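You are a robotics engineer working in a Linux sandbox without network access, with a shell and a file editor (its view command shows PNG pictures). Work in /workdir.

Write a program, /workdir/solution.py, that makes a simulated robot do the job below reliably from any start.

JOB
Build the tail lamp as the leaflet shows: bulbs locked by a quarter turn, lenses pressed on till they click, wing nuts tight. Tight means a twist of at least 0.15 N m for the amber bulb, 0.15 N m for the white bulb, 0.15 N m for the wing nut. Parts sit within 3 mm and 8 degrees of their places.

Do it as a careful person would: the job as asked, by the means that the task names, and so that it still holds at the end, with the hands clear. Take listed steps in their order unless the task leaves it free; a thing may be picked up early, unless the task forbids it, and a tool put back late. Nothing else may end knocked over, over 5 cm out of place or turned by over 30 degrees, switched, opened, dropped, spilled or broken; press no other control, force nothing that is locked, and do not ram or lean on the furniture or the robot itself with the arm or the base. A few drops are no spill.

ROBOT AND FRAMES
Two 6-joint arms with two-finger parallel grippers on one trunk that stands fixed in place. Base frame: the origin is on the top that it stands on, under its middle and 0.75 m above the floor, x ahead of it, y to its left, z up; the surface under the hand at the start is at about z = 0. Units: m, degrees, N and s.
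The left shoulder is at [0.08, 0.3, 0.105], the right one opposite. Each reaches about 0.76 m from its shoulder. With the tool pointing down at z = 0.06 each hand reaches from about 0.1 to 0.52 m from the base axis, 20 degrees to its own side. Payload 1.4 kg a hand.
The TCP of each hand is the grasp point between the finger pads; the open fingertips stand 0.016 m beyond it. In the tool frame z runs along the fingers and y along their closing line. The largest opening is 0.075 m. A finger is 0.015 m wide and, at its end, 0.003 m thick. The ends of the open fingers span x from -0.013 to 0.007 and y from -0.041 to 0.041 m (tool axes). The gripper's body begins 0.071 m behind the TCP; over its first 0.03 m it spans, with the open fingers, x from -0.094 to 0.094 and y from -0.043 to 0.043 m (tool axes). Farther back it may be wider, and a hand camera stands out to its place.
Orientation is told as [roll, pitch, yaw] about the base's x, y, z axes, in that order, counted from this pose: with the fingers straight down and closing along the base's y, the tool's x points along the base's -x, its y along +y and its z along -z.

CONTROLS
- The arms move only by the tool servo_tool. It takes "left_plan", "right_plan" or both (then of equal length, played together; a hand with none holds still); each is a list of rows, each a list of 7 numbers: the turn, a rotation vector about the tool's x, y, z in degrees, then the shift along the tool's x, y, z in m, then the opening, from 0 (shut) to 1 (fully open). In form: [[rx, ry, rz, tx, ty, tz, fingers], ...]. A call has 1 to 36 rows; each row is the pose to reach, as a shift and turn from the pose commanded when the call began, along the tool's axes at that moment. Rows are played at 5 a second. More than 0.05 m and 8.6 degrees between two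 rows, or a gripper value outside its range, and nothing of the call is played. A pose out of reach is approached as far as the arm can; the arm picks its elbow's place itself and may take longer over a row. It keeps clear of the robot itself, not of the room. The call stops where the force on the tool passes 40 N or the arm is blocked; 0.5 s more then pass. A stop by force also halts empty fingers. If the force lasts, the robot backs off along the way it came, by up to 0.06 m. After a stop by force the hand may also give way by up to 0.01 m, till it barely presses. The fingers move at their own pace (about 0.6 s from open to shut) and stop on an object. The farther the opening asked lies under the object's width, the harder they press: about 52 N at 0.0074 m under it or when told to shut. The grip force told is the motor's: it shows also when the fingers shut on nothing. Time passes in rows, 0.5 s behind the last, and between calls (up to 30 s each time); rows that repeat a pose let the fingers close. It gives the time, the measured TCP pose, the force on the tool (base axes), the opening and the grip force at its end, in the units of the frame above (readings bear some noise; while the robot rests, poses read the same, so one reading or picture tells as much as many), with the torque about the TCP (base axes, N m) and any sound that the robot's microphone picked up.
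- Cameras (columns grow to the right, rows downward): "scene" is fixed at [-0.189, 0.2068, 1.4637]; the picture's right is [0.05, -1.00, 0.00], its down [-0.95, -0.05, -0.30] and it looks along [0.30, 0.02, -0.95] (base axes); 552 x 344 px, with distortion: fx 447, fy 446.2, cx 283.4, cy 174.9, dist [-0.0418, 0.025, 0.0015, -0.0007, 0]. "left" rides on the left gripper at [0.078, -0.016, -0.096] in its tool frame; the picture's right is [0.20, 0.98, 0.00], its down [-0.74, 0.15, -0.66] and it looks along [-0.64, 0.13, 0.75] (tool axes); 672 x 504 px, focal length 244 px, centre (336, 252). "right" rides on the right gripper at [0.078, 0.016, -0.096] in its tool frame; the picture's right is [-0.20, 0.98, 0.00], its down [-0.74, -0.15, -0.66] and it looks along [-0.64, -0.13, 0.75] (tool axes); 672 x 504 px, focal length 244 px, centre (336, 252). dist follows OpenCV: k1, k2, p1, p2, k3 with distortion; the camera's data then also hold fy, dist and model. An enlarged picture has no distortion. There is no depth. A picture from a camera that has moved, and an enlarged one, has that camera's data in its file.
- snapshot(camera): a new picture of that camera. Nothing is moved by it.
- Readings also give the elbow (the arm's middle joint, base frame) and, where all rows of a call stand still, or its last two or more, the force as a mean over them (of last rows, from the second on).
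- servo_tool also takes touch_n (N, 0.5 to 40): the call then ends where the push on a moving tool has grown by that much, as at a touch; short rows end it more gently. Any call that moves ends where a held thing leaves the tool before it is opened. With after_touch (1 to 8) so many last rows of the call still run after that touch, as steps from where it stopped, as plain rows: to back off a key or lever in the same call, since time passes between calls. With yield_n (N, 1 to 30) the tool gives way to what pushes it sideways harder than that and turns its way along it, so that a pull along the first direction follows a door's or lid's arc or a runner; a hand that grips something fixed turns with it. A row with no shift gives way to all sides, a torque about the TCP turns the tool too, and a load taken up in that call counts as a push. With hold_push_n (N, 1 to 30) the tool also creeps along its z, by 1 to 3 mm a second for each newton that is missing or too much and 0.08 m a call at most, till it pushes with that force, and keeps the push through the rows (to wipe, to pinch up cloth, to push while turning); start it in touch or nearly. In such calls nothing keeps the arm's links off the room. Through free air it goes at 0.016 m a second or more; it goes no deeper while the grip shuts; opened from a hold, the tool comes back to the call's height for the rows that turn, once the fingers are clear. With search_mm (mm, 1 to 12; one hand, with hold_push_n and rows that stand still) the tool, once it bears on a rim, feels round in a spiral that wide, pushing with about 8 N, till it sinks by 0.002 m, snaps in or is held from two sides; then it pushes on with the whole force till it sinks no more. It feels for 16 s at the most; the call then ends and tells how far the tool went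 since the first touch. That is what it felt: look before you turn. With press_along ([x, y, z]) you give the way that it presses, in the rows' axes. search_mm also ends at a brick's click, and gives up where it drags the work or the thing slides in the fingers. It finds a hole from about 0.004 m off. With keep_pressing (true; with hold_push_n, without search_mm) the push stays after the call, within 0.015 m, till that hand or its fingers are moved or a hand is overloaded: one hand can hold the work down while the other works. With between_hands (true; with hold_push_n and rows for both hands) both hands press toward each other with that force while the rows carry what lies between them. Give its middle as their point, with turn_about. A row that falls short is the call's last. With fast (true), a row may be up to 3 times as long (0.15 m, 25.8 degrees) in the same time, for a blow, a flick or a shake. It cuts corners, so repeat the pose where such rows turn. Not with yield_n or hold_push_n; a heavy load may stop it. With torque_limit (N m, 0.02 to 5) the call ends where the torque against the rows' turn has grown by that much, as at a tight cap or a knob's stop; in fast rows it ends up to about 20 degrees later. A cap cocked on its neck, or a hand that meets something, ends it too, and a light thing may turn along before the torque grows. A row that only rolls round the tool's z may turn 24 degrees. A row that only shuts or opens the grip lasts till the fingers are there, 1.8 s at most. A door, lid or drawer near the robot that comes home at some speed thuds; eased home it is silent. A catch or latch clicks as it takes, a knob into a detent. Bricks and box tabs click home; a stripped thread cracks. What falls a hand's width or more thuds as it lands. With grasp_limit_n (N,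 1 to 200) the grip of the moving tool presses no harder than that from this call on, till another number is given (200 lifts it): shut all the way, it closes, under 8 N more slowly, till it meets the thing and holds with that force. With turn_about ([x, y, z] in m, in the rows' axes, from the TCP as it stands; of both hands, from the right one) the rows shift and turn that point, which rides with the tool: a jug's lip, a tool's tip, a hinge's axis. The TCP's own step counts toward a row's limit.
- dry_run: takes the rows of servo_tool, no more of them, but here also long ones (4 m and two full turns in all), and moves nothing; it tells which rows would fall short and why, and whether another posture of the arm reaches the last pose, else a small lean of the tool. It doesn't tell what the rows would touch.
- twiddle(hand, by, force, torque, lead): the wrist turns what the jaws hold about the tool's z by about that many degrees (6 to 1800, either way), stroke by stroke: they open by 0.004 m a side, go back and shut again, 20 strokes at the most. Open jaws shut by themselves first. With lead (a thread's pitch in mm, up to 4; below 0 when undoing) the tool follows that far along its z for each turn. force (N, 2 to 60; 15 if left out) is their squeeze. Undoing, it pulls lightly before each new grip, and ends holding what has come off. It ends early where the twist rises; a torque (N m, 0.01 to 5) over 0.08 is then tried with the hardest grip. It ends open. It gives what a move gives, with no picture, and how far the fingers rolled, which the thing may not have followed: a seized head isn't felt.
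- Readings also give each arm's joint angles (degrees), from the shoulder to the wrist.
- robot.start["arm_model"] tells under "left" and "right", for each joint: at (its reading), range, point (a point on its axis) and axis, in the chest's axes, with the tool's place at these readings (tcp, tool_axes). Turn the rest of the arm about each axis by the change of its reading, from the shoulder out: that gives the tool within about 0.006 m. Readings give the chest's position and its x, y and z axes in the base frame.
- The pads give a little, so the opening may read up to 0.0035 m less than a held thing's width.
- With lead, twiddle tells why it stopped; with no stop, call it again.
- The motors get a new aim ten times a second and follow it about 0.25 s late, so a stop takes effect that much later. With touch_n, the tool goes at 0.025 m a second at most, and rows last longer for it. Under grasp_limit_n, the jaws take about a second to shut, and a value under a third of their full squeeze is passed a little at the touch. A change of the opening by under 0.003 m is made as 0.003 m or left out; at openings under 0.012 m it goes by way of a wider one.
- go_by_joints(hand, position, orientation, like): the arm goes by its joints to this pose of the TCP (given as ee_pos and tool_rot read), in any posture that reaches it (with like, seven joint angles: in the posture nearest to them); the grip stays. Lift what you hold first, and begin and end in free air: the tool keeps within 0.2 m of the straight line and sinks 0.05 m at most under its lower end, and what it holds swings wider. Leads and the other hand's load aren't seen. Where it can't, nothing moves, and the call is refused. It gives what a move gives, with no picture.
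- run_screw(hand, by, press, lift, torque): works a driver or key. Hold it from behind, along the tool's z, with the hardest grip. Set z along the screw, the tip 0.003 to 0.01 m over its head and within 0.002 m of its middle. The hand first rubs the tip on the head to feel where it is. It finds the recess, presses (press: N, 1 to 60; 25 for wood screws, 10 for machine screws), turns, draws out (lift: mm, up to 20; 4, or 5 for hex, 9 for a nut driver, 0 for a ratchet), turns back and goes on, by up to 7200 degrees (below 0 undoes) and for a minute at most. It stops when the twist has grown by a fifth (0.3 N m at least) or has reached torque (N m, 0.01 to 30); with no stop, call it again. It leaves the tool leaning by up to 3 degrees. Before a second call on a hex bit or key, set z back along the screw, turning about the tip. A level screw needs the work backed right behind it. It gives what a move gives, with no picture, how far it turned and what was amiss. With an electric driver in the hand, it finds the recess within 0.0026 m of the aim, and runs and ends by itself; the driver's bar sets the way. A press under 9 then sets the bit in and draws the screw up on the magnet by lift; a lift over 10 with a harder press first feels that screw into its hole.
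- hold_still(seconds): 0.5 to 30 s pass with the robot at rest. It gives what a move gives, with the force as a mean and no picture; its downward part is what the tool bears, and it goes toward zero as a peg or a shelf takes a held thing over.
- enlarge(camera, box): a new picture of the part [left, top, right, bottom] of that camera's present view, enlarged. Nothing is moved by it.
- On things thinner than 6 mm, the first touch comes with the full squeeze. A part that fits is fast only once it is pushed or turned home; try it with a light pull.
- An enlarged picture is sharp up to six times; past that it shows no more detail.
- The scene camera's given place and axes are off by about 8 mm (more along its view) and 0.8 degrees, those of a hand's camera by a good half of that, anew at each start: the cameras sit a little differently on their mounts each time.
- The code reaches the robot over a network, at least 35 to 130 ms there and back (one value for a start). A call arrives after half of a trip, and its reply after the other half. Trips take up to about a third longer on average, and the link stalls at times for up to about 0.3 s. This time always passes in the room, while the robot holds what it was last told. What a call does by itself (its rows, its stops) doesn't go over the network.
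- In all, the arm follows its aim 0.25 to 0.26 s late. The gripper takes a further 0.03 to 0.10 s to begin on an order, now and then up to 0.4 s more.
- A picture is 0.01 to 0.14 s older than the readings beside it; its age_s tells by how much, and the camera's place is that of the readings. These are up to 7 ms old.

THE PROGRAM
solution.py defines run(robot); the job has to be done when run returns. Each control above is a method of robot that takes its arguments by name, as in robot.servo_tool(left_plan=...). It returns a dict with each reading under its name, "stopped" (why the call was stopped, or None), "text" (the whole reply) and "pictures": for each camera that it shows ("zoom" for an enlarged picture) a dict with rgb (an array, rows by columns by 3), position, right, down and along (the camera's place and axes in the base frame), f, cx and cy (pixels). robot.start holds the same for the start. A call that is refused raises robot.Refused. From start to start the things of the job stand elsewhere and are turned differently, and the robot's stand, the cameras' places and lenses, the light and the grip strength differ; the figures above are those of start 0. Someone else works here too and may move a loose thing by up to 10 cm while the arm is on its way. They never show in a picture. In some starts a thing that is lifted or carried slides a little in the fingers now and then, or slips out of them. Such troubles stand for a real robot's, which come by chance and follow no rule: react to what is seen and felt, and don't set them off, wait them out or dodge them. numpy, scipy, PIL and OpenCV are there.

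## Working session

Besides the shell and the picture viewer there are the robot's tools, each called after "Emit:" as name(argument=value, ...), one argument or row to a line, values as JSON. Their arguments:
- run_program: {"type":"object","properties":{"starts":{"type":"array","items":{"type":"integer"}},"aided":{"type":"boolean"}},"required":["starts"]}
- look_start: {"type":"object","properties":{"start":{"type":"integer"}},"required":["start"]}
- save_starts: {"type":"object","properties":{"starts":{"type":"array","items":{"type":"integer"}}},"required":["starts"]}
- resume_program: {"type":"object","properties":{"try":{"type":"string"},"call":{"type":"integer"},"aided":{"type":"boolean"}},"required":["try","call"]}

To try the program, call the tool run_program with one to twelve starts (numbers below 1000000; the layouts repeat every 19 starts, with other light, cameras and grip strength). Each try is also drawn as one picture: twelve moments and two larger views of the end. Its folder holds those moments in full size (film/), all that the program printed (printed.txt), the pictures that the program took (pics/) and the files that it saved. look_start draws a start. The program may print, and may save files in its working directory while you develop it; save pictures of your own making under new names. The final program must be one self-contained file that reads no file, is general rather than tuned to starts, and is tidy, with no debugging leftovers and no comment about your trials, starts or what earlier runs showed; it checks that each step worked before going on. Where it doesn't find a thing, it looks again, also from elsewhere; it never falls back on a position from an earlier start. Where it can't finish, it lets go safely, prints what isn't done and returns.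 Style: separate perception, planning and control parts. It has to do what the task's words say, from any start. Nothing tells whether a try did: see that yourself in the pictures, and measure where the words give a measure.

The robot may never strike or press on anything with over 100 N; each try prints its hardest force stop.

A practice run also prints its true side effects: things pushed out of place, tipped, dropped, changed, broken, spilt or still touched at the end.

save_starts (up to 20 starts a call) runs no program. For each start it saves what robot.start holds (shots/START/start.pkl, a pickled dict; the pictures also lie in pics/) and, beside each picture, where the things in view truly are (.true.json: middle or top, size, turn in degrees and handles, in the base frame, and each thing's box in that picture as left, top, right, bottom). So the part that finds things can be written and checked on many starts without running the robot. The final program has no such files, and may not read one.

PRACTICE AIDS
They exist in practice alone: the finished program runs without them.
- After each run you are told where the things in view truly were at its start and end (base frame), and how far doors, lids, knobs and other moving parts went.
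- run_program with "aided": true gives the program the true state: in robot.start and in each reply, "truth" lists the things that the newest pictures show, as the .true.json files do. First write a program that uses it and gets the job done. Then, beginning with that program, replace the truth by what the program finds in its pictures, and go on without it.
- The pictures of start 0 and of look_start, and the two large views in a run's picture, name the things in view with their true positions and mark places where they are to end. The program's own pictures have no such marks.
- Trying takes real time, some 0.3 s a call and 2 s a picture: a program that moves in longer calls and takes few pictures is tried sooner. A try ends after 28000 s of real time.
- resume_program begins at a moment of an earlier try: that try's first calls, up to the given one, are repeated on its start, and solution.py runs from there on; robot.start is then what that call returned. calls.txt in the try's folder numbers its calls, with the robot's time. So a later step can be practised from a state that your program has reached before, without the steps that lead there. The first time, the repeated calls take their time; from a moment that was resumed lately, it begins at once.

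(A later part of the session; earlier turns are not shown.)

```bash
cd /workdir && cat src/d_models.py
```

```text
# ======================================================================================
# Models of the gripper, the station and the parts
# ======================================================================================

FULL_OPENING = 0.075
FINGERTIP = 0.016
# Cuts through a finger, in mm: height over its tip, least and greatest x, inner and outer face from the pad.
FINGER_CUTS = MM * np.array([(0, -3.8, 3.7, 0.6, 2.0), (2, -6.5, 6.3, 0, 2.9), (20, -20, 6.5, 0, 6),
                             (44, -39, 7, 1, 13.5), (58, -65, 7, 1.5, 22), (71, -88, 8, 2, 30)])


def finger_solids(side):
    def cut(height, back, front, inner, outer):
        return [(x, side * y, FINGERTIP - height) for x in (back, front) for y in (inner, outer)]
    cuts = [cut(*row) for row in FINGER_CUTS]
    return [Solid(sum(cuts[:3], []), "finger")] + [Solid(a + b, "finger", False) for a, b in zip(cuts[2:], cuts[3:])]


FINGERS = {side: finger_solids(side) for side in (-1, 1)}
PALM = [Solid(slab(0.045, 0.056, -0.1, -0.064, -0.04), "finger", False)]


def gripper_scene(width):
    """The gripper's solids in the tool frame."""
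    return [(pose(EY * side * width / 2), solids) for side, solids in FINGERS.items()] + [(np.eye(4), PALM)]


def gripper_balls(width):
    """Balls that fill the gripper, in the tool frame; those far from the fingertips have room to spare."""
    rows = []
    for height in MM * np.array([1.5, 7, 14, 22, 31, 41, 52, 63]):
        back, front, _, outer = (np.interp(height, FINGER_CUTS[:, 0], FINGER_CUTS[:, k]) for k in range(1, 5))
        radius = outer / 2
        rows += [beads((back + radius, side * (width / 2 + radius), FINGERTIP - height),
                       (front - radius, side * (width / 2 + radius), FINGERTIP - height),
                       radius + height / 30, max(5 * MM, 1.6 * radius)) for side in (-1, 1)]
    rows += [beads((-0.078, y, -0.074), (-0.006, y, -0.074), 0.02, 0.025) for y in (-0.04, -0.014, 0.014, 0.04)]
    rows += [beads((-0.044, 0, -0.105), (-0.044, 0, -0.135), 0.038, 0.03),
             beads((0.0, 0, -0.12), (0.06, 0, -0.108), 0.018, 0.02),
             beads((0.086, -0.016, -0.105), (0.086, 0.016, -0.105), 0.024, 0.04)]
    return np.vstack(rows)


# The world is the housing's frame: origin on the table under its middle, y toward the amber end, z up.
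BOARD_TOP, FLOOR, WALL_TOP, SOCKET_TOP, STUD_TOP = 0.018, 0.032, 0.042, 0.046, 0.045
SOCKETS, STUDS = (0.062, 0.0, -0.062), (0.126, -0.126)
WALL_CUT = [(0.0035, FLOOR - MM), (0.0035, 0.04), (0.002, 0.0419), (0, 0.0419), (0, FLOOR - MM)]
CABLE_WAY = MM * np.array([(33, -70, 24), (48, -69, 19), (60, -80, 6), (70, -105, 3), (70, -135, 4)])
CABLE = [Solid(slab(0.008, 0.012, 0, 0.011, 0.07, -0.147), "white", False),
         *(Solid(rod(a, b, 0.0024), "dark", False) for a, b in zip(CABLE_WAY, CABLE_WAY[1:]))]
HOUSING = [
    *CABLE,
    Solid(bevelled(0.0477, 0.1498, 0, BOARD_TOP), "wood"),
    Solid(bevelled(0.0197, 0.1418, BOARD_TOP, FLOOR), "dark"),
    Solid(bevelled(0.0327, 0.0947, BOARD_TOP, FLOOR), "dark"),
    *(Solid([(side * (0.032 - inset), y, z) for inset, z in WALL_CUT for y in (-0.094, 0.094)], "dark")
      for side in (-1, 1)),
    *(Solid([(x, side * (0.094 - inset), z) for inset, z in WALL_CUT for x in (-0.032, 0.032)], "dark")
      for side in (-1, 1)),
    *(Solid(lathe([(0.01, FLOOR), (0.01, SOCKET_TOP)], y=y), "brass") for y in SOCKETS),
    *(Rim(0.01, SOCKET_TOP, (0.7, 0), y) for y in SOCKETS), *(Rim(0.0079, 0.045, (-0.7, 0.7), y) for y in SOCKETS),
    *(Solid(lathe([(0.0029, FLOOR), (0.0029, 0.0437), (0.002, STUD_TOP)], y=y, sides=12), "brass") for y in STUDS),
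]
HOUSING_BLOCKS = [
    block(0.048, 0.15, -0.02, BOARD_TOP), block(0.02, 0.142, 0, FLOOR), block(0.033, 0.095, 0, FLOOR),
    *(block(0.0015, 0.094, 0, WALL_TOP, x=x) for x in (-0.0305, 0.0305)),
    *(block(0.032, 0.0015, 0, WALL_TOP, y=y) for y in (-0.0925, 0.0925)),
    *(post(0.01, 0, SOCKET_TOP, y=y) for y in SOCKETS), *(post(0.003, 0, STUD_TOP, y=y) for y in STUDS),
    block(0.008, 0.012, 0, 0.011, 0.07, -0.147), *(beam(a, b, 0.003) for a, b in zip(CABLE_WAY, CABLE_WAY[1:])),
]
ROBOT_BLOCKS = [post(0.048, -0.02, 0.08), post(0.035, 0, 0.7, x=-0.01)]
FOOT_BLOCKS = [block(0.04, 0.102, -0.02, 0.012), post(0.04, 0, 0.07), post(0.062, 0.055, 0.15)]


def arm_blocks(arm):
    T, points, _ = chain(arm.joints)
    points, tool = apply(arm.foot, points), arm.foot @ T
    return [beam(a, b, 0.05) for a, b in zip(points[1:4], points[2:5])] + [
        Block(tool @ pose((-0.005, 0, -0.09)), (0.11, 0.07, 0.11), 0.03)]


def tool_axes(yaw, lean=0.0):
    """Fingers down, turned by yaw, then leant about the closing line; a positive lean lowers the camera."""
    return rot(EZ * yaw) @ TOOL_DOWN @ rot(EY * -lean)


@dataclass
class Grasp:
    """The tool's pose in a part's frame, the width that it holds and the opening on the way there."""
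    tool: np.ndarray
    width: float
    opening: float
    fitting: bool = True
    cost: float = 0.0


def pinch(at, depth, yaw, lean, width, opening, bank=0, rest=np.eye(4), **more):
    """A grasp whose pads meet at a point, with the fingertips so far beyond it.

    Angles are in degrees and count from the upright as the part lies in the given rest.
    """
    axes = rest[:3, :3].T @ tool_axes(yaw * DEG, lean * DEG) @ rot(EX * bank * DEG)
    return Grasp(pose(at - axes @ (-depth / 6, 0, FINGERTIP - depth), axes), width, opening, **more)


@dataclass(eq=False)
class Kind:
    """A kind of thing. Its frame has the origin in the middle of its underside as it is fitted, z up.

    It is looked for in its rests, and may be put down in its stops. Only parts have grasps.
    A part that is screwed in also has grasps to turn it with, in the order of their lean.
    """
    name: str
    solids: list
    blocks: list
    folds: int
    balls: np.ndarray = None
    grasps: list = ()
    squeeze: float = 0.0
    rests: list = (np.eye(4),)
    stops: list = (np.eye(4),)
    standing_solids: list = None
    front: list = None
    turning_grasps: list = ()

    def __post_init__(self):
        points = np.vstack([solid.points for solid in self.solids])
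        self.middle = (points.min(0) + points.max(0)) / 2
        self.reach = norm(points - self.middle).max()

    def looks(self, T):
        return self.standing_solids if self.standing_solids and tilt_of(T) < 45 * DEG else self.solids

    def period(self, T):
        """After what turn about the upright it looks the same again."""
        return 2 * np.pi if tilt_of(T) > 30 * DEG else 2 * np.pi / self.folds if self.folds else 0.0

    def twins(self, T):
        """The poses in which the part looks the same as in T; no folds means that it is round."""
        if not self.folds and tilt_of(T) > 30 * DEG:
            across = unit(np.cross(EZ, T[:3, 2]))
            return np.array([pose(T[:3, 3], np.c_[np.cross(y, T[:3, 2]), y, T[:3, 2]]) for y in (across, -across)])
        count = self.folds or 24
        return np.array([T @ flat(0, 0, 2 * np.pi * k / count) for k in range(count)])

    @staticmethod
    def settled(T):
        """How a part comes to rest that is let go on the table: from a small tilt it rights itself."""
        return flat(*T[:2, 3], yaw_of(T)) if tilt_of(T) < 30 * DEG else T


def seal_kind():
    bars = [(0.0022, 0.087, x, 0) for x in (-0.026, 0.026)] + [(0.025, 0.0022, 0, y) for y in (-0.088, 0.088)]
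    bars += [(0.027, 0.0073, 0, y) for y in (-0.031, 0.031)]
    rim = [(-0.026, -0.088, 0.0015), (0.026, -0.088, 0.0015), (0.026, 0.088, 0.0015), (-0.026, 0.088, 0.0015)]
    return Kind("seal", [Solid(slab(a, b, 0, 0.003, x, y), "rubber") for a, b, x, y in bars],
                [block(a, b, 0, 0.003, x, y) for a, b, x, y in bars], 2,
                np.vstack([beads(a, b, 0.002, 0.015) for a, b in zip(rim, rim[1:] + rim[:1])]),
                [pinch((0, y, 0.0015), 0.004, 0, lean, 0.014, 0.026)
                 for y in (-0.031, 0.031) for lean in (0, 10, 20, 30)], 30, [pose(EZ * 0.012), np.eye(4)])


def reflector_kind():
    ring = lathe([(0.016, 0.007)], sides=10)
    looks = [Solid(lathe([(0.023, 0), (0.023, 0.014)]), "steel", False), Rim(0.023, 0.014), Rim(0.0218, 0.014),
             Rim(0.0104, 0.003, (-0.69, 0.72)), Rim(0.023, 0, (1, 0))]
    return Kind("reflector", looks, [post(0.023, 0, 0.014)], 0, np.c_[ring, np.full(10, 0.007)],
                [pinch((0, 0, 0.0105), 0.0042 - abs(lean) / 3e4, 0, lean, 0.046, 0.062, fitting=abs(lean) < 20)
                 for lean in (0, 15, -15, 30, -30, 42)], 30)


def bulb_kind(colour):
    neck = MM * np.array([(7.3, 16), (8.3, 19.1)])
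    globe = MM * np.array([(8.3, 19.1), (11.7, 25), (12.95, 31), (12.4, 37), (9.3, 42.5), (5.3, 45), (1, 46)])
    cap = MM * np.array([(6.6, 0.4), (7.4, 1.2), (7.4, 16)])
    glass = [Solid(lathe(neck), colour), Solid(lathe(globe), colour), Rim(0.0074, 0.016, (1, 0))]
    lying, centre = pose((-0.0227, 0, 0.0073), rot(EY * 80 * DEG)), EZ * 0.033
    grasps = [pinch(centre, 0.008, 0, lean, 0.026, 0.042, cost=float(-70 < lean < -15))
              for lean in (0, 15, -15, 30, -30, 38, -38, 44, -44, 52, -52, 60, -60, 80, -80, 100, -100, 115, -115)]
    cramped = dict(rest=lying, fitting=False, cost=1.5)
    for lean in (0, 20, -20):
        grasps += [pinch(centre, 0.005, yaw, lean, 0.026, 0.035, bank, **cramped)
                   for yaw in (0, 30, 150, 180, 210, 330) for bank in (0, 18, -18)]
        grasps += [pinch(EZ * 0.023, 0.005, yaw, lean, 0.046, 0.056, **cramped) for yaw in (90, 270)]
        grasps += [pinch(EZ * 0.007, 0.005, 180, lean, 0.015, 0.024, **cramped)]
    return Kind(colour + " bulb", glass + [Solid(lathe(cap), "steel", False)],
                [post(0.0075, 0, 0.02), post(0.013, 0.023, 0.044)], 0,
                np.array([(*centre, 0.013), (0, 0, 0.018, 0.0075), (0, 0, 0.007, 0.007)]), grasps, 25,
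                [lying, pose(EZ * 0.004)], [lying], glass + [Solid(lathe(cap), "steel")],
                turning_grasps=[pinch(centre, 0.008, 0, lean, 0.026, 0.04) for lean in range(-12, 25, 4)])


def lens_kind(colour):
    cap = np.vstack([slab(half, half, 0.046, top, corner=0.003)
                     for half, top in MM * np.array([(27.75, 48), (27.15, 49.9), (25.7, 50.7)])])
    walls = Solid(slab(0.02775, 0.02775, 0, 0.046, corner=0.003), "frosted" if colour == "white" else colour)
    corners = np.array(list(itertools.product((-0.021, 0, 0.021), (-0.021, 0, 0.021), (0.008, 0.026, 0.044))))
    return Kind(colour + " lens", [walls, Solid(cap, colour)], [block(0.028, 0.028, 0, 0.052, corner=0.003)], 4,
                np.c_[corners, np.full(27, 0.008)],
                [pinch((0, 0, 0.038), 0.012, 0, lean, 0.056, FULL_OPENING, fitting=abs(lean) < 20)
                 for lean in (0, 15, -15, 30, -30, 45, -45, 55)], 45)


def guard_kind():
    bends = [(0.1035, 0.002), (0.098, 0.0076), (0.098, 0.055), (0.0922, 0.061)]
    line = bends + [(-y, z) for y, z in bends[::-1]]
    wires = [((x, *a), (x, *b)) for x in (-0.014, 0.014) for a, b in zip(line, line[1:])]
    wires += [((-0.014, y, 0.061), (0.014, y, 0.061)) for y in (-0.031, 0.031)]
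    soles = [beads((-0.015, y, 0.0025), (0.015, y, 0.0025), 0.0025, 0.01) for y in (-0.136, -0.118, 0.118, 0.136)]
    grasps = [pinch((0, 0, 0.061), 0.0045, 0, lean, 0.066, FULL_OPENING) for lean in (0, 12)]
    grasps += [pinch((0, y, 0.061), 0.009, 90, lean, 0.032, 0.056, fitting=False, cost=abs(y) * 20)
               for y in (0, -0.045, 0.045, -0.075, 0.075) for lean in (0, 20, 40)]
    return Kind("guard", [Solid(slab(0.018, 0.02, 0, 0.003, y=y, corner=0.002), "yellow") for y in (-0.118, 0.118)]
                + [Solid(rod(a, b, 0.002), "yellow") for a, b in wires],
                [block(0.018, 0.02, 0, 0.003, y=y) for y in (-0.118, 0.118)] + [beam(a, b, 0.002) for a, b in wires],
                2, np.vstack(soles + [beads(a, b, 0.002, 0.016) for a, b in wires]), grasps, 45)


def nut_kind():
    wing = MM * np.array([(6, 1.7), (11, 4), (15.9, 10.9), (15.8, 15.7), (13, 17.6), (9.2, 16.6), (5, 9.8)])

    def wings(corners, faces):
        return [Solid([(side * x, y, z) for x, z in corners for y in faces], "steel") for side in (-1, 1)]

    lying = wings(wing, (0.0013, 0.0015)) + [Solid(lathe([(0.0065, 0), (0.0065, 0.0102)]), "steel")]
    standing = wings(wing[3:], (-0.0015, 0.0015)) + [Solid(lathe([(0.0065, 0.0099), (0.0065, 0.0102)]), "steel")]
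    grasps = [pinch((0, 0, 0.007), 0.004, 0, lean, 0.013, 0.026) for lean in (0, 15, -15, 28, -28)]
    grasps += [pinch((0, 0, 0.013), 0.0025, 90, lean, 0.032, 0.046, fitting=False)
               for lean in (0, 20, -20, 54, -54, 60, -60, 75, -75, 90, -90, 110, -110)]
    rests = [pose((0, 0.009, 0.0065), rot(EX * 90 * DEG)), np.eye(4)]
    return Kind("wing nut", lying, [post(0.0065, 0, 0.01), block(0.016, 0.0015, 0.004, 0.0176)], 2,
                np.array([(0, 0, 0.0055, 0.0055), (0.012, 0, 0.013, 0.004), (-0.012, 0, 0.013, 0.004)]), grasps, 40,
                rests, rests + [pose(EZ * 0.0025, rot(EX * 22 * DEG))], standing,
                turning_grasps=[pinch(EZ * 0.008, 0.003 - abs(lean) / 5e4, 0, lean, 0.013, 0.02) for lean in range(-8, 37, 4)])


def leaflet_kind():
    """A board that leans back on a stand; the origin is the middle of its lower edge."""
    lean = rot(EY * 27 * DEG)
    tent = [(x, y, z) for x, z in ((0, 0), (0, 0.004), (0.133, 0.265), (0.193, 0)) for y in (-0.21, 0.21)]
    blocks = [Block(pose(lean @ (0.028, 0, 0.149), lean), (0.03, 0.213, 0.151)), block(0.04, 0.213, 0, 0.2, 0.153)]
    front = [Solid([(x, y + side, z) for x, z in ((0, 0), (0, 0.004), (0.05, 0.102), (0.05, 0)) for side in (-0.07, 0.07)],
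                   "paper") for y in (-0.14, 0, 0.14)]
    return Kind("leaflet", front + [Solid(tent, "paper", False)], blocks, 1, front=[Solid(tent[:6], "paper")])


def seal_rest_kind():
    pieces = [(0.031, 0.07, 0, 0.004, 0, 0)] + [(0.031, 0.004, 0, 0.012, 0, y) for y in (-0.0575, 0.0575)]
    return Kind("seal rest", [Solid(slab(*piece), "wood") for piece in pieces], [block(*piece) for piece in pieces], 2)


LAMP = Kind("housing", HOUSING, HOUSING_BLOCKS, 2)
HOLDER = Kind("bulb holder", [Solid(bevelled(0.0783, 0.0185, 0, 0.0155), "wood")], [block(0.0785, 0.0185, 0, 0.0157)], 2)
LEAFLET, SEAL_REST = leaflet_kind(), seal_rest_kind()
SEAL, REFLECTOR, GUARD, NUT = seal_kind(), reflector_kind(), guard_kind(), nut_kind()
AMBER_BULB, WHITE_BULB = bulb_kind("amber"), bulb_kind("white")
AMBER_LENS, RED_LENS, WHITE_LENS = lens_kind("amber"), lens_kind("red"), lens_kind("white")


@dataclass
class Seat:
    """Where a part belongs. The heights are those of its underside on the way in."""
    kind: Kind
    y: float
    approach: float  # clear over what is already there
    mouth: float  # where it can first catch on something
    rest: float  # set in
    home: float  # pressed or screwed down
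    heading: float  # how exactly it has to be turned on the way in
    release: float  # the opening that lets go of it there

    def goals(self):
        """The poses in which the part can be let go there; a nut may face any way."""
        yaws = np.arange(0, np.pi - DEG, 15 * DEG) if self.kind is NUT else [0.0]
        return [flat(0, self.y, yaw, self.rest + 2 * MM) for yaw in yaws]


SEATS = [
    Seat(SEAL, 0.0, 0.056, 0.041, 0.0345, FLOOR, 0.4 * DEG, 0.022),
    *(Seat(REFLECTOR, y, 0.062, SOCKET_TOP, FLOOR, FLOOR, 5 * DEG, 0.052) for y in SOCKETS),
    *(Seat(kind, y, 0.062, SOCKET_TOP, 0.0355, 0.0345, 5 * DEG, 0.04)
      for kind, y in zip((AMBER_BULB, WHITE_BULB, WHITE_BULB), SOCKETS)),
    *(Seat(kind, y, 0.092, 0.046, 0.038, 0.035, 0.7 * DEG, 0.066)
      for kind, y in zip((AMBER_LENS, RED_LENS, WHITE_LENS), SOCKETS)),
    Seat(GUARD, 0.0, 0.08, STUD_TOP, FLOOR, FLOOR, 0.2 * DEG, FULL_OPENING),
    *(Seat(NUT, y, 0.068, STUD_TOP, 0.041, 0.035, 3 * DEG, 0.021) for y in STUDS),
]


@dataclass(eq=False)
class Thing:
    """Something on the bench."""
    kind: Kind
    pose: np.ndarray
    fitted: bool = False

    @property
    def middle(self):
        return apply(self.pose, self.kind.middle)

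    def gap_to(self, blocks, shift=(0, 0, 0)):
        centres = apply(self.pose, self.kind.balls[:, :3]) + shift
        return min((piece.distance(centres) - self.kind.balls[:, 3]).min() for piece in blocks)


@dataclass
class Load:
    """A part in the fingers, with its pose in the tool's frame as it was gripped and as it was last seen."""
    part: Thing
    grasp: Grasp
    gripped: np.ndarray
    pose: np.ndarray
    width: float


class Bench:
    """What is known to stand on the table, and what else has to be kept clear of."""

    def __init__(self):
        self.housing = Thing(LAMP, np.eye(4))
        self.things = [self.housing]
        self.top, self.clutter = None, []

    def changed(self, without, *added):
        bench = copy.copy(self)
        bench.things = [thing for thing in self.things if thing is not without] + list(added)
        return bench

    def loose(self, kind=None):
        return [thing for thing in self.things if thing.kind.grasps and not thing.fitted and kind in (None, thing.kind)]

    def scene(self, *without):
        return [(thing.pose, thing.kind.looks(thing.pose)) for thing in self.things if thing not in without]

    def blocks(self, *without):
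        return self.clutter + [piece.placed(thing.pose) for thing in self.things if thing not in without
                               for piece in thing.kind.blocks]
```

```bash
cd /workdir && cat src/k_paths.py src/l_routes.py
```

```text
# ======================================================================================
# Planning: keeping clear
# ======================================================================================

def perch(swing, radius, height, lean=0.0, roll=0.0):
    """Joint angles for the wrist standing over a place in the arm's own plane."""
    q = solve_chain(pose((radius, 0, height), tool_axes(0, lean)))
    q[0], q[5] = swing, roll
    return q


class Space:
    """The room that one arm has, with its present opening and load, among a list of blocks."""

    TRAVEL_GAP = 0.014

    def __init__(self, arm, blocks, width, load=None):
        self.arm, self.foot, self.blocks = arm, arm.foot, blocks
        self.balls = gripper_balls(width) if load is None else np.vstack([gripper_balls(width), load])
        self.offset = arm.calibration.of(arm.side, Calibration.OFFSET)
        self.centres = np.array([piece.pose[:3, 3] for piece in blocks])
        self.extents = np.array([np.abs(piece.pose[:3, :3]) @ piece.half for piece in blocks])

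    def room(self, q):
        """How far the joints are from their ends and the elbow from being straight."""
        return np.minimum(joint_room(q - self.offset), np.nan_to_num(q[..., 2] - 22 * DEG, nan=-1))

    def gaps(self, q, enough=0.04):
        """The least distance to anything for each row of joint angles, up to what is enough."""
        T, points, axes = chain(q)
        hand = self.balls[:, :3] @ T[:, :3, :3].transpose(0, 2, 1) + T[:, None, :3, 3]
        shares = np.array([0, 0.25, 0.5, 0.75, 1.0])[:, None]
        links = np.concatenate([points[:, 2:3] + shares * (points[:, 3:4] - points[:, 2:3]), points[:, 4:5],
                                points[:, 4:5] + 0.045 * axes[:, 4:5]], 1)
        centres = apply(self.foot, np.concatenate([hand, links], 1))
        radii = np.r_[self.balls[:, 3], [0.045] * 7]
        upper = (points[:, 2] - points[:, 1])[:, None]
        along = np.clip(((hand - points[:, 1:2]) * upper).sum(-1) / UPPER_ARM[2] ** 2, 0, 1)
        own = norm(hand - points[:, 1:2] - along[..., None] * upper) - self.balls[:, 3] - 0.042
        gap = np.minimum(np.minimum((centres[..., 2] - radii).min(1), own.min(1)), enough)
        low, high = (centres - radii[:, None]).min(1), (centres + radii[:, None]).max(1)
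        for piece, centre, extent in zip(self.blocks, self.centres, self.extents):
            near = np.flatnonzero(np.maximum(low - centre - extent, centre - extent - high).max(1) < gap)
            if len(near):
                gap[near] = np.minimum(gap[near], (piece.distance(centres[near]) - radii).min(1))
        return gap

    def passable(self, a, b, ends):
        """Whether the straight joint move is free; near an end of the journey less room is asked."""
        count = int(np.abs((b - a) * (0.55, 0.5, 0.4, 0.3, 0.22, 0.15)).sum() / 0.012) + 2
        q = np.linspace(a, b, count)
        asked = np.full(count, self.TRAVEL_GAP)
        for end, gap in ends:
            asked = np.minimum(asked, gap - 1.5 * MM + 0.03 * np.abs(q - end).max(1))
        return (self.gaps(q, self.TRAVEL_GAP + MM) >= asked).all()

    def path(self, start, goal):
        """Joint angles to pass on a free way, by a lazy search over perches; None if there is none."""
        ends = list(zip((start, goal), self.gaps(np.array([start, goal]))))
        if self.passable(start, goal, ends):
            return [goal]
        random = np.random.default_rng(1)
        nodes = [solve_chain(shifted(chain(q)[0], EZ * rise)) for q in (start, goal) for rise in (0.02, 0.05, 0.08)]
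        for _ in range(90):
            between = start + (goal - start) * np.clip(random.uniform(-0.3, 1.3), 0, 1)
            lean = max(0, random.uniform(-0.6, 0.9))
            nodes.append(perch(between[0] + random.normal(0, 0.15), random.uniform(0.15, 0.4) + 0.1 * lean,
                               random.uniform(0.13, 0.18) + 0.14 * lean, lean, between[5] * random.choice([1, 1, 0])))
        nodes = np.array(nodes)
        nodes = nodes[self.room(nodes) > 2 * DEG]
        nodes = np.vstack([start, goal, nodes[self.gaps(nodes) > self.TRAVEL_GAP]])
        cost = norm((nodes[:, None] - nodes) * (1, 1, 1, 0.6, 0.5, 0.4)) + 0.1
        queue, came_from, checks = [(0.0, 0.0, 0, 0)], {}, 0
        while queue and checks < 500:
            _, spent, node, before = heapq.heappop(queue)
            if node in came_from:
                continue
            checks += 1
            if node and not self.passable(nodes[before], nodes[node], ends):
                continue
            came_from[node] = before
            if node == 1:
                way = [1]
                while came_from[way[-1]]:
                    way.append(came_from[way[-1]])
                return list(nodes[way[::-1]])
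            for other in range(1, len(nodes)):
                if other not in came_from:
                    total = spent + cost[node, other]
                    heapq.heappush(queue, (total + 1.5 * cost[other, 1], total, other, node))
        return None


# ======================================================================================
# Planning: grasps, and stops on the way where one grasp will not do
# ======================================================================================

@dataclass
class Hop:
    """One carry: an arm takes a part with a grasp and brings it to a pose, which may be its seat."""
    part: Thing
    arm: object
    grasp: Grasp
    source: np.ndarray
    target: np.ndarray
    final: bool
    cost: float

    @property
    def start(self):
        return self.source @ self.grasp.tool


@dataclass
class Shove:
    """The shut fingers push a part along the table, from where no hand can take it."""
    part: Thing
    arm: object
    start: np.ndarray
    way: np.ndarray
    cost: float


class Planner:
    HOVER, LIFT = 0.035, 0.017
    STEP = 7.5 * DEG
    HOP_COST = 6.0

    def __init__(self, bench, calibration, arms):
        self.bench, self.calibration, self.arms = bench, calibration, arms

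    def supposing(self, without, *added):
        return Planner(self.bench.changed(without, *added), self.calibration, self.arms)

    def other(self, arm):
        return self.arms[SIDES[1 - SIDES.index(arm.side)]]

    def blocks(self, *without):
        return self.bench.blocks(*without) + self.calibration.fixed_blocks()

    def space(self, arm, *without, alone=False):
        """The room of an arm as it is now; alone leaves out the other arm."""
        load = arm.load
        balls = load and np.c_[apply(load.pose, load.part.kind.balls[:, :3]), load.part.kind.balls[:, 3]]
        blocks = self.blocks(load and load.part, *without) + ([] if alone else arm_blocks(self.other(arm)))
        return Space(arm, blocks, max(arm.width, arm.opening), balls)

    @staticmethod
    def posture_costs(space, tools, rise=HOVER, least=0.5 * MM):
        """What speaks against standing at each tool pose and coming down to it; infinite where it cannot be."""
        raised = tools + pose(EZ * rise) - np.eye(4)
        low, high = space.arm.joints_for(tools), space.arm.joints_for(raised)
        room = np.minimum(space.room(low), space.room(high))
        costs = np.full(len(tools), np.inf)
        able = np.flatnonzero((room > 2.5 * DEG) & (tools[:, 2, 2] < -0.5))
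        gap = np.full(len(tools), -1.0)
        if len(able):
            gap[able] = space.gaps(low[able], 0.006)
            able = able[gap[able] > least]
        if len(able):
            able = able[space.gaps((low[able] + high[able]) / 2, 0.006) > least]
            costs[able] = (2.5 * (1 + tools[able, 2, 2]) + np.exp(-room[able] / (6 * DEG))
                           + np.exp(-gap[able] / 0.002) + 0.1 * low[able, 5] ** 2)
        return costs

    def grasp_table(self, part, placings, seat=None):
        """For each placing of a part, each arm and each grasp: the cost, and the twin pose that has it."""
        kind, blocks, arms = part.kind, self.blocks(part), list(self.arms.values())
        twins = [kind.twins(T) for T in placings]
        everyone = np.vstack(twins)
        costs = np.full((len(everyone), len(arms), len(kind.grasps)), np.inf)
        for (side, arm), (index, grasp) in itertools.product(enumerate(arms), enumerate(kind.grasps)):
            if seat is None or grasp.fitting:
                opening, rise = (seat.release, seat.approach - seat.rest) if seat else (grasp.opening, self.HOVER)
                space = Space(arm, blocks, opening)
                costs[:, side, index] = self.posture_costs(space, everyone @ grasp.tool, rise) + grasp.cost / 2
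        split = np.split(costs, np.cumsum([len(some) for some in twins])[:-1])
        return np.array([some.min(0) for some in split]), np.array([t[some.argmin(0)] for t, some in zip(twins, split)])

    def can_take(self, part):
        return np.isfinite(self.grasp_table(part, [part.pose])[0]).any()

    def free_spots(self, part, count):
        """Places on the table, between the arms and well clear of all else."""
        base = self.calibration.base
        spots = apply(base, [(x, y, 0.01) for x in np.arange(0.12, 0.46, 0.02) for y in np.arange(-0.5, 0.51, 0.02)])
        clear = np.min([piece.distance(spots) for piece in self.blocks(part)], 0) - min(part.kind.reach, 0.05)
        ranges = np.array([norm(spots - self.calibration.foot(side)[:3, 3]) for side in SIDES])
        merit = (np.minimum(clear, 0.05) - 0.15 * np.abs(ranges - 0.33).max(0) - 0.05 * norm(spots)
                 - 10 * (clear < 0.018))
        chosen = []
        while len(chosen) < count and merit.max() > -5:
            chosen.append(spots[merit.argmax()])
            merit[norm(spots - chosen[-1]) < 0.065] = -10
        return chosen

    def stops(self, part):
        """Ever longer lists of poses in which the part can be put down on the way."""
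        kind, blocks = part.kind, self.blocks(part) + [block(0.065, 0.165, 0, 0.1)]
        for count in (5, 14, 40):
            found = [flat(*spot[:2], yaw) @ rest for spot in self.free_spots(part, count) for rest in kind.stops
                     for yaw in np.arange(0, max(kind.period(rest) - DEG, DEG), 30 * DEG)]
            found = [T for T in found if Thing(kind, T).gap_to(blocks) > 0.012]
            if found:
                yield found

    def route(self, part, seat=None, failed=()):
        """The first hop of the cheapest way of a part to a seat, or else to any free place; None if there is none."""
        kind, arms = part.kind, list(self.arms.values())

        def cheapest(costs, targets, final):
            placing, side, index = np.unravel_index(costs.argmin(), costs.shape)
            return Hop(part, arms[side], kind.grasps[index], sources[side, index], targets[placing, side, index],
                       final, costs.min())

        (take,), (sources,) = self.grasp_table(part, [part.pose])
        if not np.isfinite(take).any():
            return None
        for hop in failed:
            if isinstance(hop, Hop) and hop.part.kind is kind:
                take[arms.index(hop.arm), [grasp is hop.grasp for grasp in kind.grasps]] += 1.5
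        if seat:
            fit, goals = self.grasp_table(part, seat.goals(), seat)
            if np.isfinite(take + fit).any():
                return cheapest(take + fit, goals, True)
        for stops in self.stops(part):
            put, poses = self.grasp_table(part, stops)
            get = self.grasp_table(part, [kind.settled(T) for T in stops])[0] if len(kind.stops) > 1 else put
            onward = (get + fit.min(0)).min((1, 2)) if seat else np.zeros(len(stops))
            onward = np.minimum(onward, self.HOP_COST + (get + (put + onward[:, None, None]).min(0)).min((1, 2)))
            total = take + put + onward[:, None, None] + self.HOP_COST
            if np.isfinite(total).any():
                return cheapest(total, poses, False)
        return None

    def shove(self, part):
        """The best push that brings a part into the open; None if there is none."""
        kind, blocks, options = part.kind, self.blocks(part), []
        tilts = [np.eye(3)] + [rot(rot(EZ * k * 60 * DEG) @ EX * tilt * DEG) for k in range(6) for tilt in (15, 30)]
        axes = [tilt @ tool_axes(yaw) for tilt in tilts for yaw in np.arange(12) * 30 * DEG]
        spots = apply(part.pose, kind.balls[:, :3]) - part.middle
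        for heading in np.arange(24) * 15 * DEG:
            along = rot(EZ * heading) @ EX
            if min(part.gap_to(blocks, along * run) for run in (0.01, 0.03, 0.05, 0.07)) < min(part.gap_to(blocks) - MM, 0.004):
                continue
            tip = part.middle * (1, 1, 0) - along * ((kind.balls[:, 3] - spots @ along).max() + 0.012) + EZ * 0.004
            starts = np.array([pose(tip - R[:, 2] * FINGERTIP, R) for R in axes])
            moved = Thing(kind, shifted(part.pose, along * 0.05))
            outcome = 4 * (not self.supposing(part, moved).can_take(moved)) - 50 * min(moved.gap_to(blocks), 0.04)
            for arm in self.arms.values():
                costs = self.posture_costs(Space(arm, self.blocks(), 0.0), starts) + outcome
                for run in (0.03, 0.06):
                    costs += self.posture_costs(Space(arm, blocks, 0.0), starts + pose(along * run) - np.eye(4)) / 2
                options.append(Shove(part, arm, starts[costs.argmin()], along * 0.06, costs.min()))
        return min((shove for shove in options if shove.cost < np.inf), key=lambda shove: shove.cost, default=None)

    def hindrances(self, seat, parts):
        """Loose things that lie over the housing, or that no hand could take once the seat is filled."""
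        later = self.supposing(None, Thing(seat.kind, flat(0, seat.y, 0, seat.home), True))
        return [other for other in self.bench.loose() if other not in parts
                and (other.gap_to([block(0.032, 0.14, FLOOR, 0.2)]) < 0 or not later.can_take(other))]

    def moves(self, seat, done, failed):
        """What might be done next for a seat, the best first; None for what cannot be done."""
        parts, moved = self.bench.loose(seat.kind), [move.part for move in done]
        for other in self.hindrances(seat, parts):
            if other not in moved:
                yield self.route(other, None, failed)
        yield min(filter(None, (self.route(part, seat, failed) for part in parts)), key=lambda hop: hop.cost, default=None)
        for part, other in itertools.product(parts, self.bench.loose()):
            near = min(norm(other.middle - part.middle), norm(other.middle - EY * seat.y)) < other.kind.reach + 0.11
            if near and other is not part and other not in moved and self.supposing(other).route(part, seat):
                yield self.route(other, None, failed)
        for part in parts:
            yield self.shove(part)

    def next_move(self, seat, done, failed):
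        for move in filter(None, self.moves(seat, done, failed)):
            return move
        raise Trouble(f"no way was found to bring the {seat.kind.name} to its place")

    def stop_for(self, arm):
        """Where an arm can put down what it holds."""
        load = arm.load
        for stops in self.stops(load.part):
            twins = np.vstack([load.part.kind.twins(T) for T in stops])
            costs = self.posture_costs(Space(arm, self.blocks(load.part), load.grasp.opening), twins @ load.grasp.tool)
            if np.isfinite(costs).any():
                return twins[costs.argmin()]
        raise Trouble(f"there is no room to put down the {load.part.kind.name}")

    def stance(self, tools, opening, *without):
        """The arm and the one of these tool poses that suit each other best."""
        arms = list(self.arms.values())
        costs = np.array([self.posture_costs(Space(arm, self.blocks(*without), opening), np.array(tools), self.LIFT)
                          for arm in arms])
        if not np.isfinite(costs).any():
            raise Trouble("no hand can get there")
        side, index = np.unravel_index(costs.argmin(), costs.shape)
        return arms[side], tools[index]

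    def stroke(self, part, wanted):
        """The arm that turns a standing part farthest clockwise, and the tool's poses along that turn.

        On the way the tool may lean over from one turning grasp to the next.
        """
        grasps, blocks, count, options = part.kind.turning_grasps, self.blocks(part), round(2 * np.pi / self.STEP), []
        tools = np.array([[part.pose @ flat(0, 0, -k * self.STEP) @ grasp.tool for k in range(count)] for grasp in grasps])
        leaning = np.abs(np.arange(len(grasps))[:, None] - np.arange(len(grasps)))
        leaning = np.where(leaning > 1, np.inf, leaning)
        for arm in self.arms.values():
            shut, opened = (np.array([self.posture_costs(Space(arm, blocks, width), row, rise, -MM) for row in tools])
                            for width, rise in ((grasps[0].width, 0.0), (grasps[0].opening, self.LIFT)))
            for first in range(0, count, count // (part.kind.folds or count)):
                spent, ways = opened[:, first], [[tool] for tool in tools[:, first]]
                for steps in range(1, round(wanted / self.STEP) + 1):
                    at, before = (first + steps) % count, (spent + leaning).argmin(1)
                    spent = (spent + leaning).min(1) + shut[:, at] / 4
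                    if not np.isfinite(spent).any():
                        break
                    ways = [ways[index] + [tool] for index, tool in zip(before, tools[:, at])]
                    total = spent + opened[:, at]
                    options.append((total.min() - 3 * steps, arm, ways[total.argmin()]))
        cost, arm, way = min(options, key=lambda option: option[0], default=(np.inf, None, None))
        if not np.isfinite(cost):
            raise Trouble(f"no hand can turn the {part.kind.name}")
        return arm, np.array(way)

    def outlooks(self, arm, point, distances=(0.08, 0.11, 0.15, 0.2), leans=(0, -0.25, 0.3, 0.6), like=None):
        """Joint angles from which the arm's camera sees a point beyond its fingertips, best first."""
        axes = [(tool_axes(yaw, lean), lean) for yaw in np.arange(24) * 15 * DEG for lean in leans]
        tools = np.array([pose(point - distance * R[:, 2], R) for distance in distances for R, _ in axes])
        costs = np.array([1.5 * max(lean, 0) + 4 * distance for distance in distances for _, lean in axes])
        space, q = self.space(arm, alone=True), arm.joints_for(tools)
        able = np.flatnonzero(space.room(q) > 4 * DEG)
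        if len(able):
            able = able[space.gaps(q[able]) > Space.TRAVEL_GAP]
        roll = q[able, 5] - (0 if like is None else like[5])
        return q[able[np.argsort(costs[able] + 0.3 * np.abs(roll))]]

    def varied_outlooks(self, arm, point, count):
        """A few outlooks on a point that differ as much as can be."""
        q, chosen = self.outlooks(arm, point, (0.11, 0.14, 0.2), (0, 0.35, 0.7)), [0]
        while len(chosen) < min(count, len(q)):
            chosen.append(norm((q[:, None] - q[chosen]) * (1, 1, 1, 1, 1, 0.5)).min(1).argmax())
        return sorted(q[chosen], key=lambda joints: joints[5]) if len(q) else []

    def parking(self, arm):
        """Joint angles with the hand drawn in and turned away from the other arm."""
        outward = 1 if arm.side == "left" else -1
        q = np.array([perch(outward * swing * DEG, radius, 0.16) for swing in (60, 80, 40, 100, 120, 20)
                      for radius in (0.17, 0.14)])
        return q[self.space(arm, alone=True).gaps(q, 0.04).argmax()]
```

```bash
cd /workdir && cat src/m_arm.py src/n_hands.py
```

```text
# ======================================================================================
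# Control: one soft arm
# ======================================================================================

class Interrupted(Trouble):
    """The robot ended a move early."""


class Arm:
    """Moves an arm in true joint angles.

    The robot is only told shifts, so the aim of the motors is kept here. A joint rests short of its aim by
    its friction; that slack is learnt and added to every move. A force is made by aiming beyond the contact.
    """

    STIFFNESS = np.array([80.0, 80.0, 80.0, 17.0, 17.0, 17.0])
    FRICTION = np.array([0.6, 1.3, 1.0, 0.8, 0.7, 0.8]) * DEG
    TAP_GAIN = np.array([0.42, 0.6, 0.6, 0.42, 0.42, 0.42])
    EASE = 0.25 * DEG

    def __init__(self, robot, side, calibration):
        self.robot, self.side, self.calibration = robot, side, calibration
        self.friction = {way: self.FRICTION.copy() for way in (-1, 1)}
        self.opening = FULL_OPENING
        self.correction = np.eye(4)
        self.load, self.snaps = None, 0
        self.read(robot.start)
        self.aim, self.aim_known = self.reading.copy(), False

    # ---- state

    def read(self, reply):
        """Takes the readings; the tool's pose is finer than the joint angles and refines them."""
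        angles = np.delete(reply[self.side + "_joint angles"], 2)
        q = (angles - JOINT_ZERO) * JOINT_SIGN[self.side] * DEG
        tool = pose(np.subtract(reply[self.side + "_ee_pos"], self.calibration.feet[self.side]),
                    Rotation.from_euler("xyz", reply[self.side + "_tool_rot"], degrees=True).as_matrix() @ TOOL_DOWN)
        scale = np.array([1, 1, 1, 10, 10, 10])
        J, error = jacobian(q) * scale[:, None], difference(tool, chain(q)[0]) * scale
        self.reading = q + np.linalg.solve(J.T @ J + np.eye(6), J.T @ error)
        self.width = reply[self.side + "_width"]
        self.force = np.array(reply[self.side + "_ft_force"])
        self.torque = np.array(reply[self.side + "_torque"])
        self.snaps += "snap" in reply.get("text", "").partition("heard")[2]

    @property
    def foot(self):
        return self.correction @ self.calibration.foot(self.side)

    @property
    def joints(self):
        return self.calibration.true_joints(self.side, self.reading, self.aim)

    @property
    def tool(self):
        return self.foot @ chain(self.joints)[0]

    @property
    def slack(self):
        return self.aim - self.motor_angles(self.joints)

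    def motor_angles(self, q):
        return q - self.calibration.joint_error(self.side, q)

    def joints_for(self, tools):
        return solve_chain(inv(self.foot) @ tools)

    def jacobian(self, point=None):
        return np.kron(np.eye(2), self.foot[:3, :3]) @ jacobian(self.joints, point)

    # ---- aims

    def take_aim(self):
        """Sets the motors' aim to a known one, where the arm stands."""
        if self.aim_known:
            return
        aim = np.clip(self.reading, JOINT_LOW + DEG, JOINT_HIGH - DEG)
        tool = chain(aim)[0]
        try:
            self.read(self.robot.go_by_joints(
                hand=self.side, position=(tool[:3, 3] + self.calibration.feet[self.side]).tolist(),
                orientation=Rotation.from_matrix(tool[:3, :3] @ TOOL_DOWN).as_euler("xyz", degrees=True).tolist()))
            self.aim, self.aim_known = aim, True
        except self.robot.Refused:
            pass

    def rows_through(self, aims, pace, turn):
        """The aims of the rows that lead through these aims, easing in and out."""
        corners = np.clip(np.vstack([self.aim, aims]), JOINT_LOW + 0.3 * DEG, JOINT_HIGH - 0.3 * DEG)
        fine = np.vstack([corners[:1]] + [np.linspace(a, b, 9)[1:] for a, b in zip(corners, corners[1:])])
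        T = chain(fine)[0]
        turned = norm(rotvec(T[1:, :3, :3] @ T[:-1, :3, :3].transpose(0, 2, 1)))
        moved = np.maximum(norm(np.diff(T[:, :3, 3], axis=0)), 0.2 * np.abs(np.diff(fine, axis=0)).max(1))
        run = np.r_[0, np.cumsum(np.maximum(moved / pace, turned / turn) + 1e-9)]
        count = int(np.ceil(run[-1])) + (run[-1] > 2)
        steps = np.ones(count)
        steps[[0, -1]] = 0.5
        at = np.cumsum(steps) / steps.sum() * run[-1]
        return np.stack([np.interp(at, run, column) for column in fine.T], 1)

    def play(self, rows, **options):
        """Plays one row for each aim."""
        for first in range(0, len(rows), 20):
            part = rows[first:first + 20]
            steps = inv(chain(self.aim)[0]) @ chain(part)[0]
            plan = np.c_[rotvec(steps) / DEG, steps[:, :3, 3], np.full(len(part), self.opening / FULL_OPENING)]
            try:
                reply = self.robot.servo_tool(**{self.side + "_plan": plan.tolist()}, **options)
            except self.robot.Refused as refusal:
                raise Trouble(str(refusal)) from refusal
            self.read(reply)
            self.aim = np.array(part[-1])
            if reply["stopped"]:
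                self.aim, self.aim_known = self.reading.copy(), False
                raise Interrupted(reply["stopped"])

    def steer(self, aims, pace=0.03, turn=7 * DEG, rest=1, **options):
        rows = self.rows_through(np.atleast_2d(aims), pace, turn)
        self.play(np.vstack([rows] + [rows[-1]] * rest), **options)

    def grip(self, opening, force=200):
        self.opening = float(np.clip(opening, 0, FULL_OPENING))
        self.play([self.aim] * 3, grasp_limit_n=force)

    def relax(self):
        """Takes all push off the joints."""
        self.steer(self.motor_angles(self.joints), pace=0.012)

    # ---- moves

    def friction_toward(self, way):
        return np.where(way > 0, self.friction[1], -self.friction[-1])

    def learn_friction(self, way, moved):
        slack = self.slack
        for sign in (-1, 1):
            usable = (way == sign) & (moved * sign > 0.1 * DEG) & (slack * sign > 0.2 * DEG) & (slack * sign < 2.4 * DEG)
            self.friction[sign][usable] += 0.6 * (slack * sign - self.friction[sign])[usable]

    def follow(self, path, pace=0.03, turn=7 * DEG, rest=1, learn=True, **options):
        """Moves through the joint angles of a path, leading each joint by its friction."""
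        start = anchor = last = self.joints
        slack, way, aims = self.slack, np.zeros(6), []
        for q in path:
            going = np.abs(q - anchor) > 0.15 * DEG
            turning = going & (np.sign(q - anchor) != way)
            way, anchor = np.where(going, np.sign(q - anchor), way), np.where(going, q, anchor)
            if turning.any():
                start = np.where(turning, last, start)
                slack = np.where(turning, self.friction_toward(way), slack)
                aims.append(self.motor_angles(last) + np.where(turning, 0.8, 1) * slack)
            aims.append(self.motor_angles(q) + slack)
            last = q
        self.steer(aims, pace, turn, rest, **options)
        if learn:
            self.learn_friction(way, self.joints - start)

    def line_to(self, goal, step=0.006):
        """Joint angles along the straight way of the tool to a pose."""
        start = self.tool
        change = difference(goal, start)
        count = int(max(norm(change[3:]) / step, norm(change[:3]) / (4 * DEG))) + 1
        path = self.joints_for(np.array([nudged(start, change * k / count) for k in range(1, count + 1)]))
        if np.isnan(path).any() or np.abs(np.diff(np.vstack([self.joints, path]), axis=0)).max() > 25 * DEG:
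            raise Trouble("the way is out of reach")
        return path

    def glide(self, goal, pace=0.012, **options):
        self.follow(self.line_to(goal), pace, **options)

    def tap(self, change, extra=0.0):
        """Turns joints by less than they would slip by themselves, with one short pulse; it leaves them at ease."""
        way = np.sign(change)
        ease = np.clip(np.where(way != 0, way, self.aim - self.reading), -self.EASE, self.EASE)
        pulse = 1.35 * self.friction_toward(way) + way * extra + change / self.TAP_GAIN
        self.play([self.reading + np.where(way != 0, pulse, ease), self.reading + ease])

    def settle(self, goal, point=(0, 0, 0), tolerance=0.4 * MM, height=1.2 * MM, heading=1.0 * DEG, tries=10):
        """Brings a point that rides with the tool to where it lies when the tool is at the goal.

        The heavy joints make coarser steps, so the wrist makes up for what they leave over.
        """
        scale = np.array([1 / (2 * DEG), 1 / (2 * DEG), 1 / heading, 1 / tolerance, 1 / tolerance, 1 / height])
        extra = np.zeros((6, 2))
        for attempt in range(tries + 1):
            error = difference(goal @ pose(point), self.tool @ pose(point)) * scale
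            there = max(norm(error[3:5]), np.abs(error).max()) < 1
            if attempt == tries or (there and np.abs(self.aim - self.reading).max() < 2 * self.EASE):
                return there
            J, change = self.jacobian(point) * scale[:, None], np.zeros(6)
            for joints in () if there else ([3, 4, 5], [1, 3, 4, 5], [1, 2, 3, 4, 5], [0, 1, 2, 3, 4, 5]):
                change[joints] = np.linalg.lstsq(J[:, joints], error, rcond=None)[0]
                if np.abs(error - J @ change).max() < 0.7:
                    break
            if np.abs(change).max() > 12 * DEG:
                raise Trouble("the arm is far from where it should be")
            if np.abs(change).max() > 1.3 * DEG:
                self.follow([self.joints + change], 0.006)
                continue
            change[np.abs(change * norm(J.T)) < 0.3] = 0
            before, slot = self.joints, (np.arange(6), (change > 0).astype(int))
            self.tap(change, extra[slot])
            short = np.abs(change) - np.sign(change) * (self.joints - before)
            extra[slot] = np.clip(extra[slot] + 0.7 * short / self.TAP_GAIN, -0.8 * DEG, 1.5 * DEG)


# ======================================================================================
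# Control: going, taking and putting down
# ======================================================================================

class Hands:
    """The basic skills. One arm works at a time while the other is parked."""

    def __init__(self, arms, planner, eyes):
        self.arms, self.planner, self.eyes = arms, planner, eyes
        self.working = set()

    def travel(self, arm, goal):
        other = self.planner.other(arm)
        if other.side in self.working:
            self.park(other)
        self.working.add(arm.side)
        self.move(arm, goal)

    def move(self, arm, goal):
        arm.take_aim()
        arm.correction = np.eye(4)
        path = self.planner.space(arm).path(arm.joints, goal)
        if path is None:
            raise Trouble("no free way was found")
        arm.follow(path, rest=2)

    def park(self, arm):
        self.move(arm, self.planner.parking(arm))
        self.working.discard(arm.side)

    def travel_to(self, arm, tool):
        arm.correction = np.eye(4)
        goal = arm.joints_for(tool)
        if not joint_room(goal) > 0:
            raise Trouble("the place is out of reach")
        self.travel(arm, goal)

    def look_at(self, arm, point, **options):
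        """Brings the camera over a point; tells whether it could."""
        arm.correction = np.eye(4)
        outlooks = self.planner.outlooks(arm, point, **options)
        if len(outlooks):
            self.travel(arm, outlooks[0])
        return len(outlooks) > 0

    def sweep(self, arm, lean):
        """Swings the drawn-in hand round high over the table, looking to either side; yields at each halt."""
        outward = 1 if arm.side == "left" else -1
        for roll, swings in ((90, (-55, -25, 5, 35, 65, 95)), (-90, (70, 40, 10, -20, -50)), (0, (50,))):
            for swing in swings:
                arm.follow([perch(outward * swing * DEG, 0.17, 0.195, lean, outward * roll * DEG)], 0.045, 8 * DEG)
                yield
        self.working.add(arm.side)

    def rise(self, arm, height, pace=0.012):
        arm.glide(shifted(arm.tool, EZ * height), pace)

    def close_on(self, arm, part, grasp, squeeze):
        arm.grip(0, squeeze)
        if not grasp.width - 4.5 * MM < arm.width < grasp.width + 2.5 * MM:
            arm.grip(grasp.opening)
            raise Trouble(f"the fingers did not close well on the {part.kind.name}")

    def come_down(self, arm, part, tool, opening):
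        """Brings the fingers to a pose beside a part, measuring the part once more on the way."""
        beside, arm.opening = inv(part.pose) @ tool, opening
        self.travel_to(arm, shifted(tool, EZ * Planner.HOVER))
        arm.glide(shifted(tool, EZ * 0.018), rest=2)
        if self.eyes.measure(arm, part, 1.5 * MM, 1.5 * DEG).score < Eyes.GOOD:
            raise Trouble(f"the {part.kind.name} is not where it was")
        arm.glide(part.pose @ beside, 0.006)
        arm.settle(part.pose @ beside, tolerance=1.2 * MM, height=1.0 * MM, heading=1.5 * DEG, tries=3)

    def take(self, hop):
        """Grips a part and lifts it."""
        arm, part, grasp = hop.arm, hop.part, hop.grasp
        twin = inv(part.pose) @ hop.source
        self.come_down(arm, part, hop.start, grasp.opening)
        self.close_on(arm, part, grasp, part.kind.squeeze)
        held, meant = inv(arm.tool) @ part.pose @ twin, inv(grasp.tool)
        held[:3, :3] = rot(EY * rotvec(held[:3, :3] @ meant[:3, :3].T)[1]) @ meant[:3, :3]
        held[1, 3] = meant[1, 3]
        arm.load = Load(part, grasp, held, held, arm.width)
        self.rise(arm, Planner.HOVER)

    def shove(self, shove):
        arm, part = shove.arm, shove.part
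        self.come_down(arm, part, shove.start, 0.0)
        arm.glide(shifted(arm.tool, shove.way), 0.006, learn=False)
        part.pose = shifted(part.pose, 0.8 * shove.way)
        arm.glide(shifted(arm.tool, 0.15 * -shove.way), 0.006)
        self.rise(arm, Planner.HOVER)

    def let_go(self, arm, opening):
        load = arm.load
        load.part.pose = arm.tool @ load.pose
        arm.grip(opening)
        arm.load = None

    def sink(self, arm, depth, point):
        """Lowers the tool by the shoulder alone, which does not sway it. Gives how far it went."""
        before = apply(arm.tool, point)[2]
        arm.follow([arm.joints + np.eye(6)[1] * depth / -arm.jacobian(point)[5, 1]], 0.003, rest=2, learn=False)
        return before - apply(arm.tool, point)[2]

    def push(self, arm, force, point, seconds=1.0):
        """Builds up a downward push at a point that rides with the tool."""
        load = arm.jacobian(point)[5] * -force / Arm.STIFFNESS
        aim = arm.motor_angles(arm.joints) + load
        aim[1] += arm.friction[1][1]
        arm.steer(aim, 0.012, rest=int(seconds * 5))

    def put_down(self, arm, target):
        """Sets the load on the table."""
        load = arm.load
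        self.travel_to(arm, shifted(target @ inv(load.pose), EZ * Planner.HOVER))
        self.eyes.measure_load(arm)
        arm.glide(shifted(target @ inv(load.pose), EZ * 0.003), 0.008)
        self.sink(arm, 0.005, load.pose[:3, 3])
        arm.relax()
        self.let_go(arm, load.grasp.opening)
        settled = load.part.kind.settled(load.part.pose)
        load.part.pose = settled if tilt_of(target) < 30 * DEG else pose((*settled[:2, 3], target[2, 3]), target[:3, :3])
        self.rise(arm, Planner.HOVER)

    def back_off(self, arm):
        """After a step has failed: takes the push off, lifts the hand clear and gives the part that it has lost."""
        arm.take_aim()
        load, lost = arm.load, None
        if load:
            arm.grip(0, load.part.kind.squeeze)
            if abs(arm.width - load.width) > 3 * MM:
                self.let_go(arm, load.grasp.opening)
                lost = load.part
        arm.relax()
        for _ in range(4):
            space, above = self.planner.space(arm), arm.joints_for(shifted(arm.tool, EZ * 0.015))
            if space.gaps(arm.joints[None])[0] < Space.TRAVEL_GAP and space.room(above) > 0:
                self.rise(arm, 0.015)
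        return lost
```

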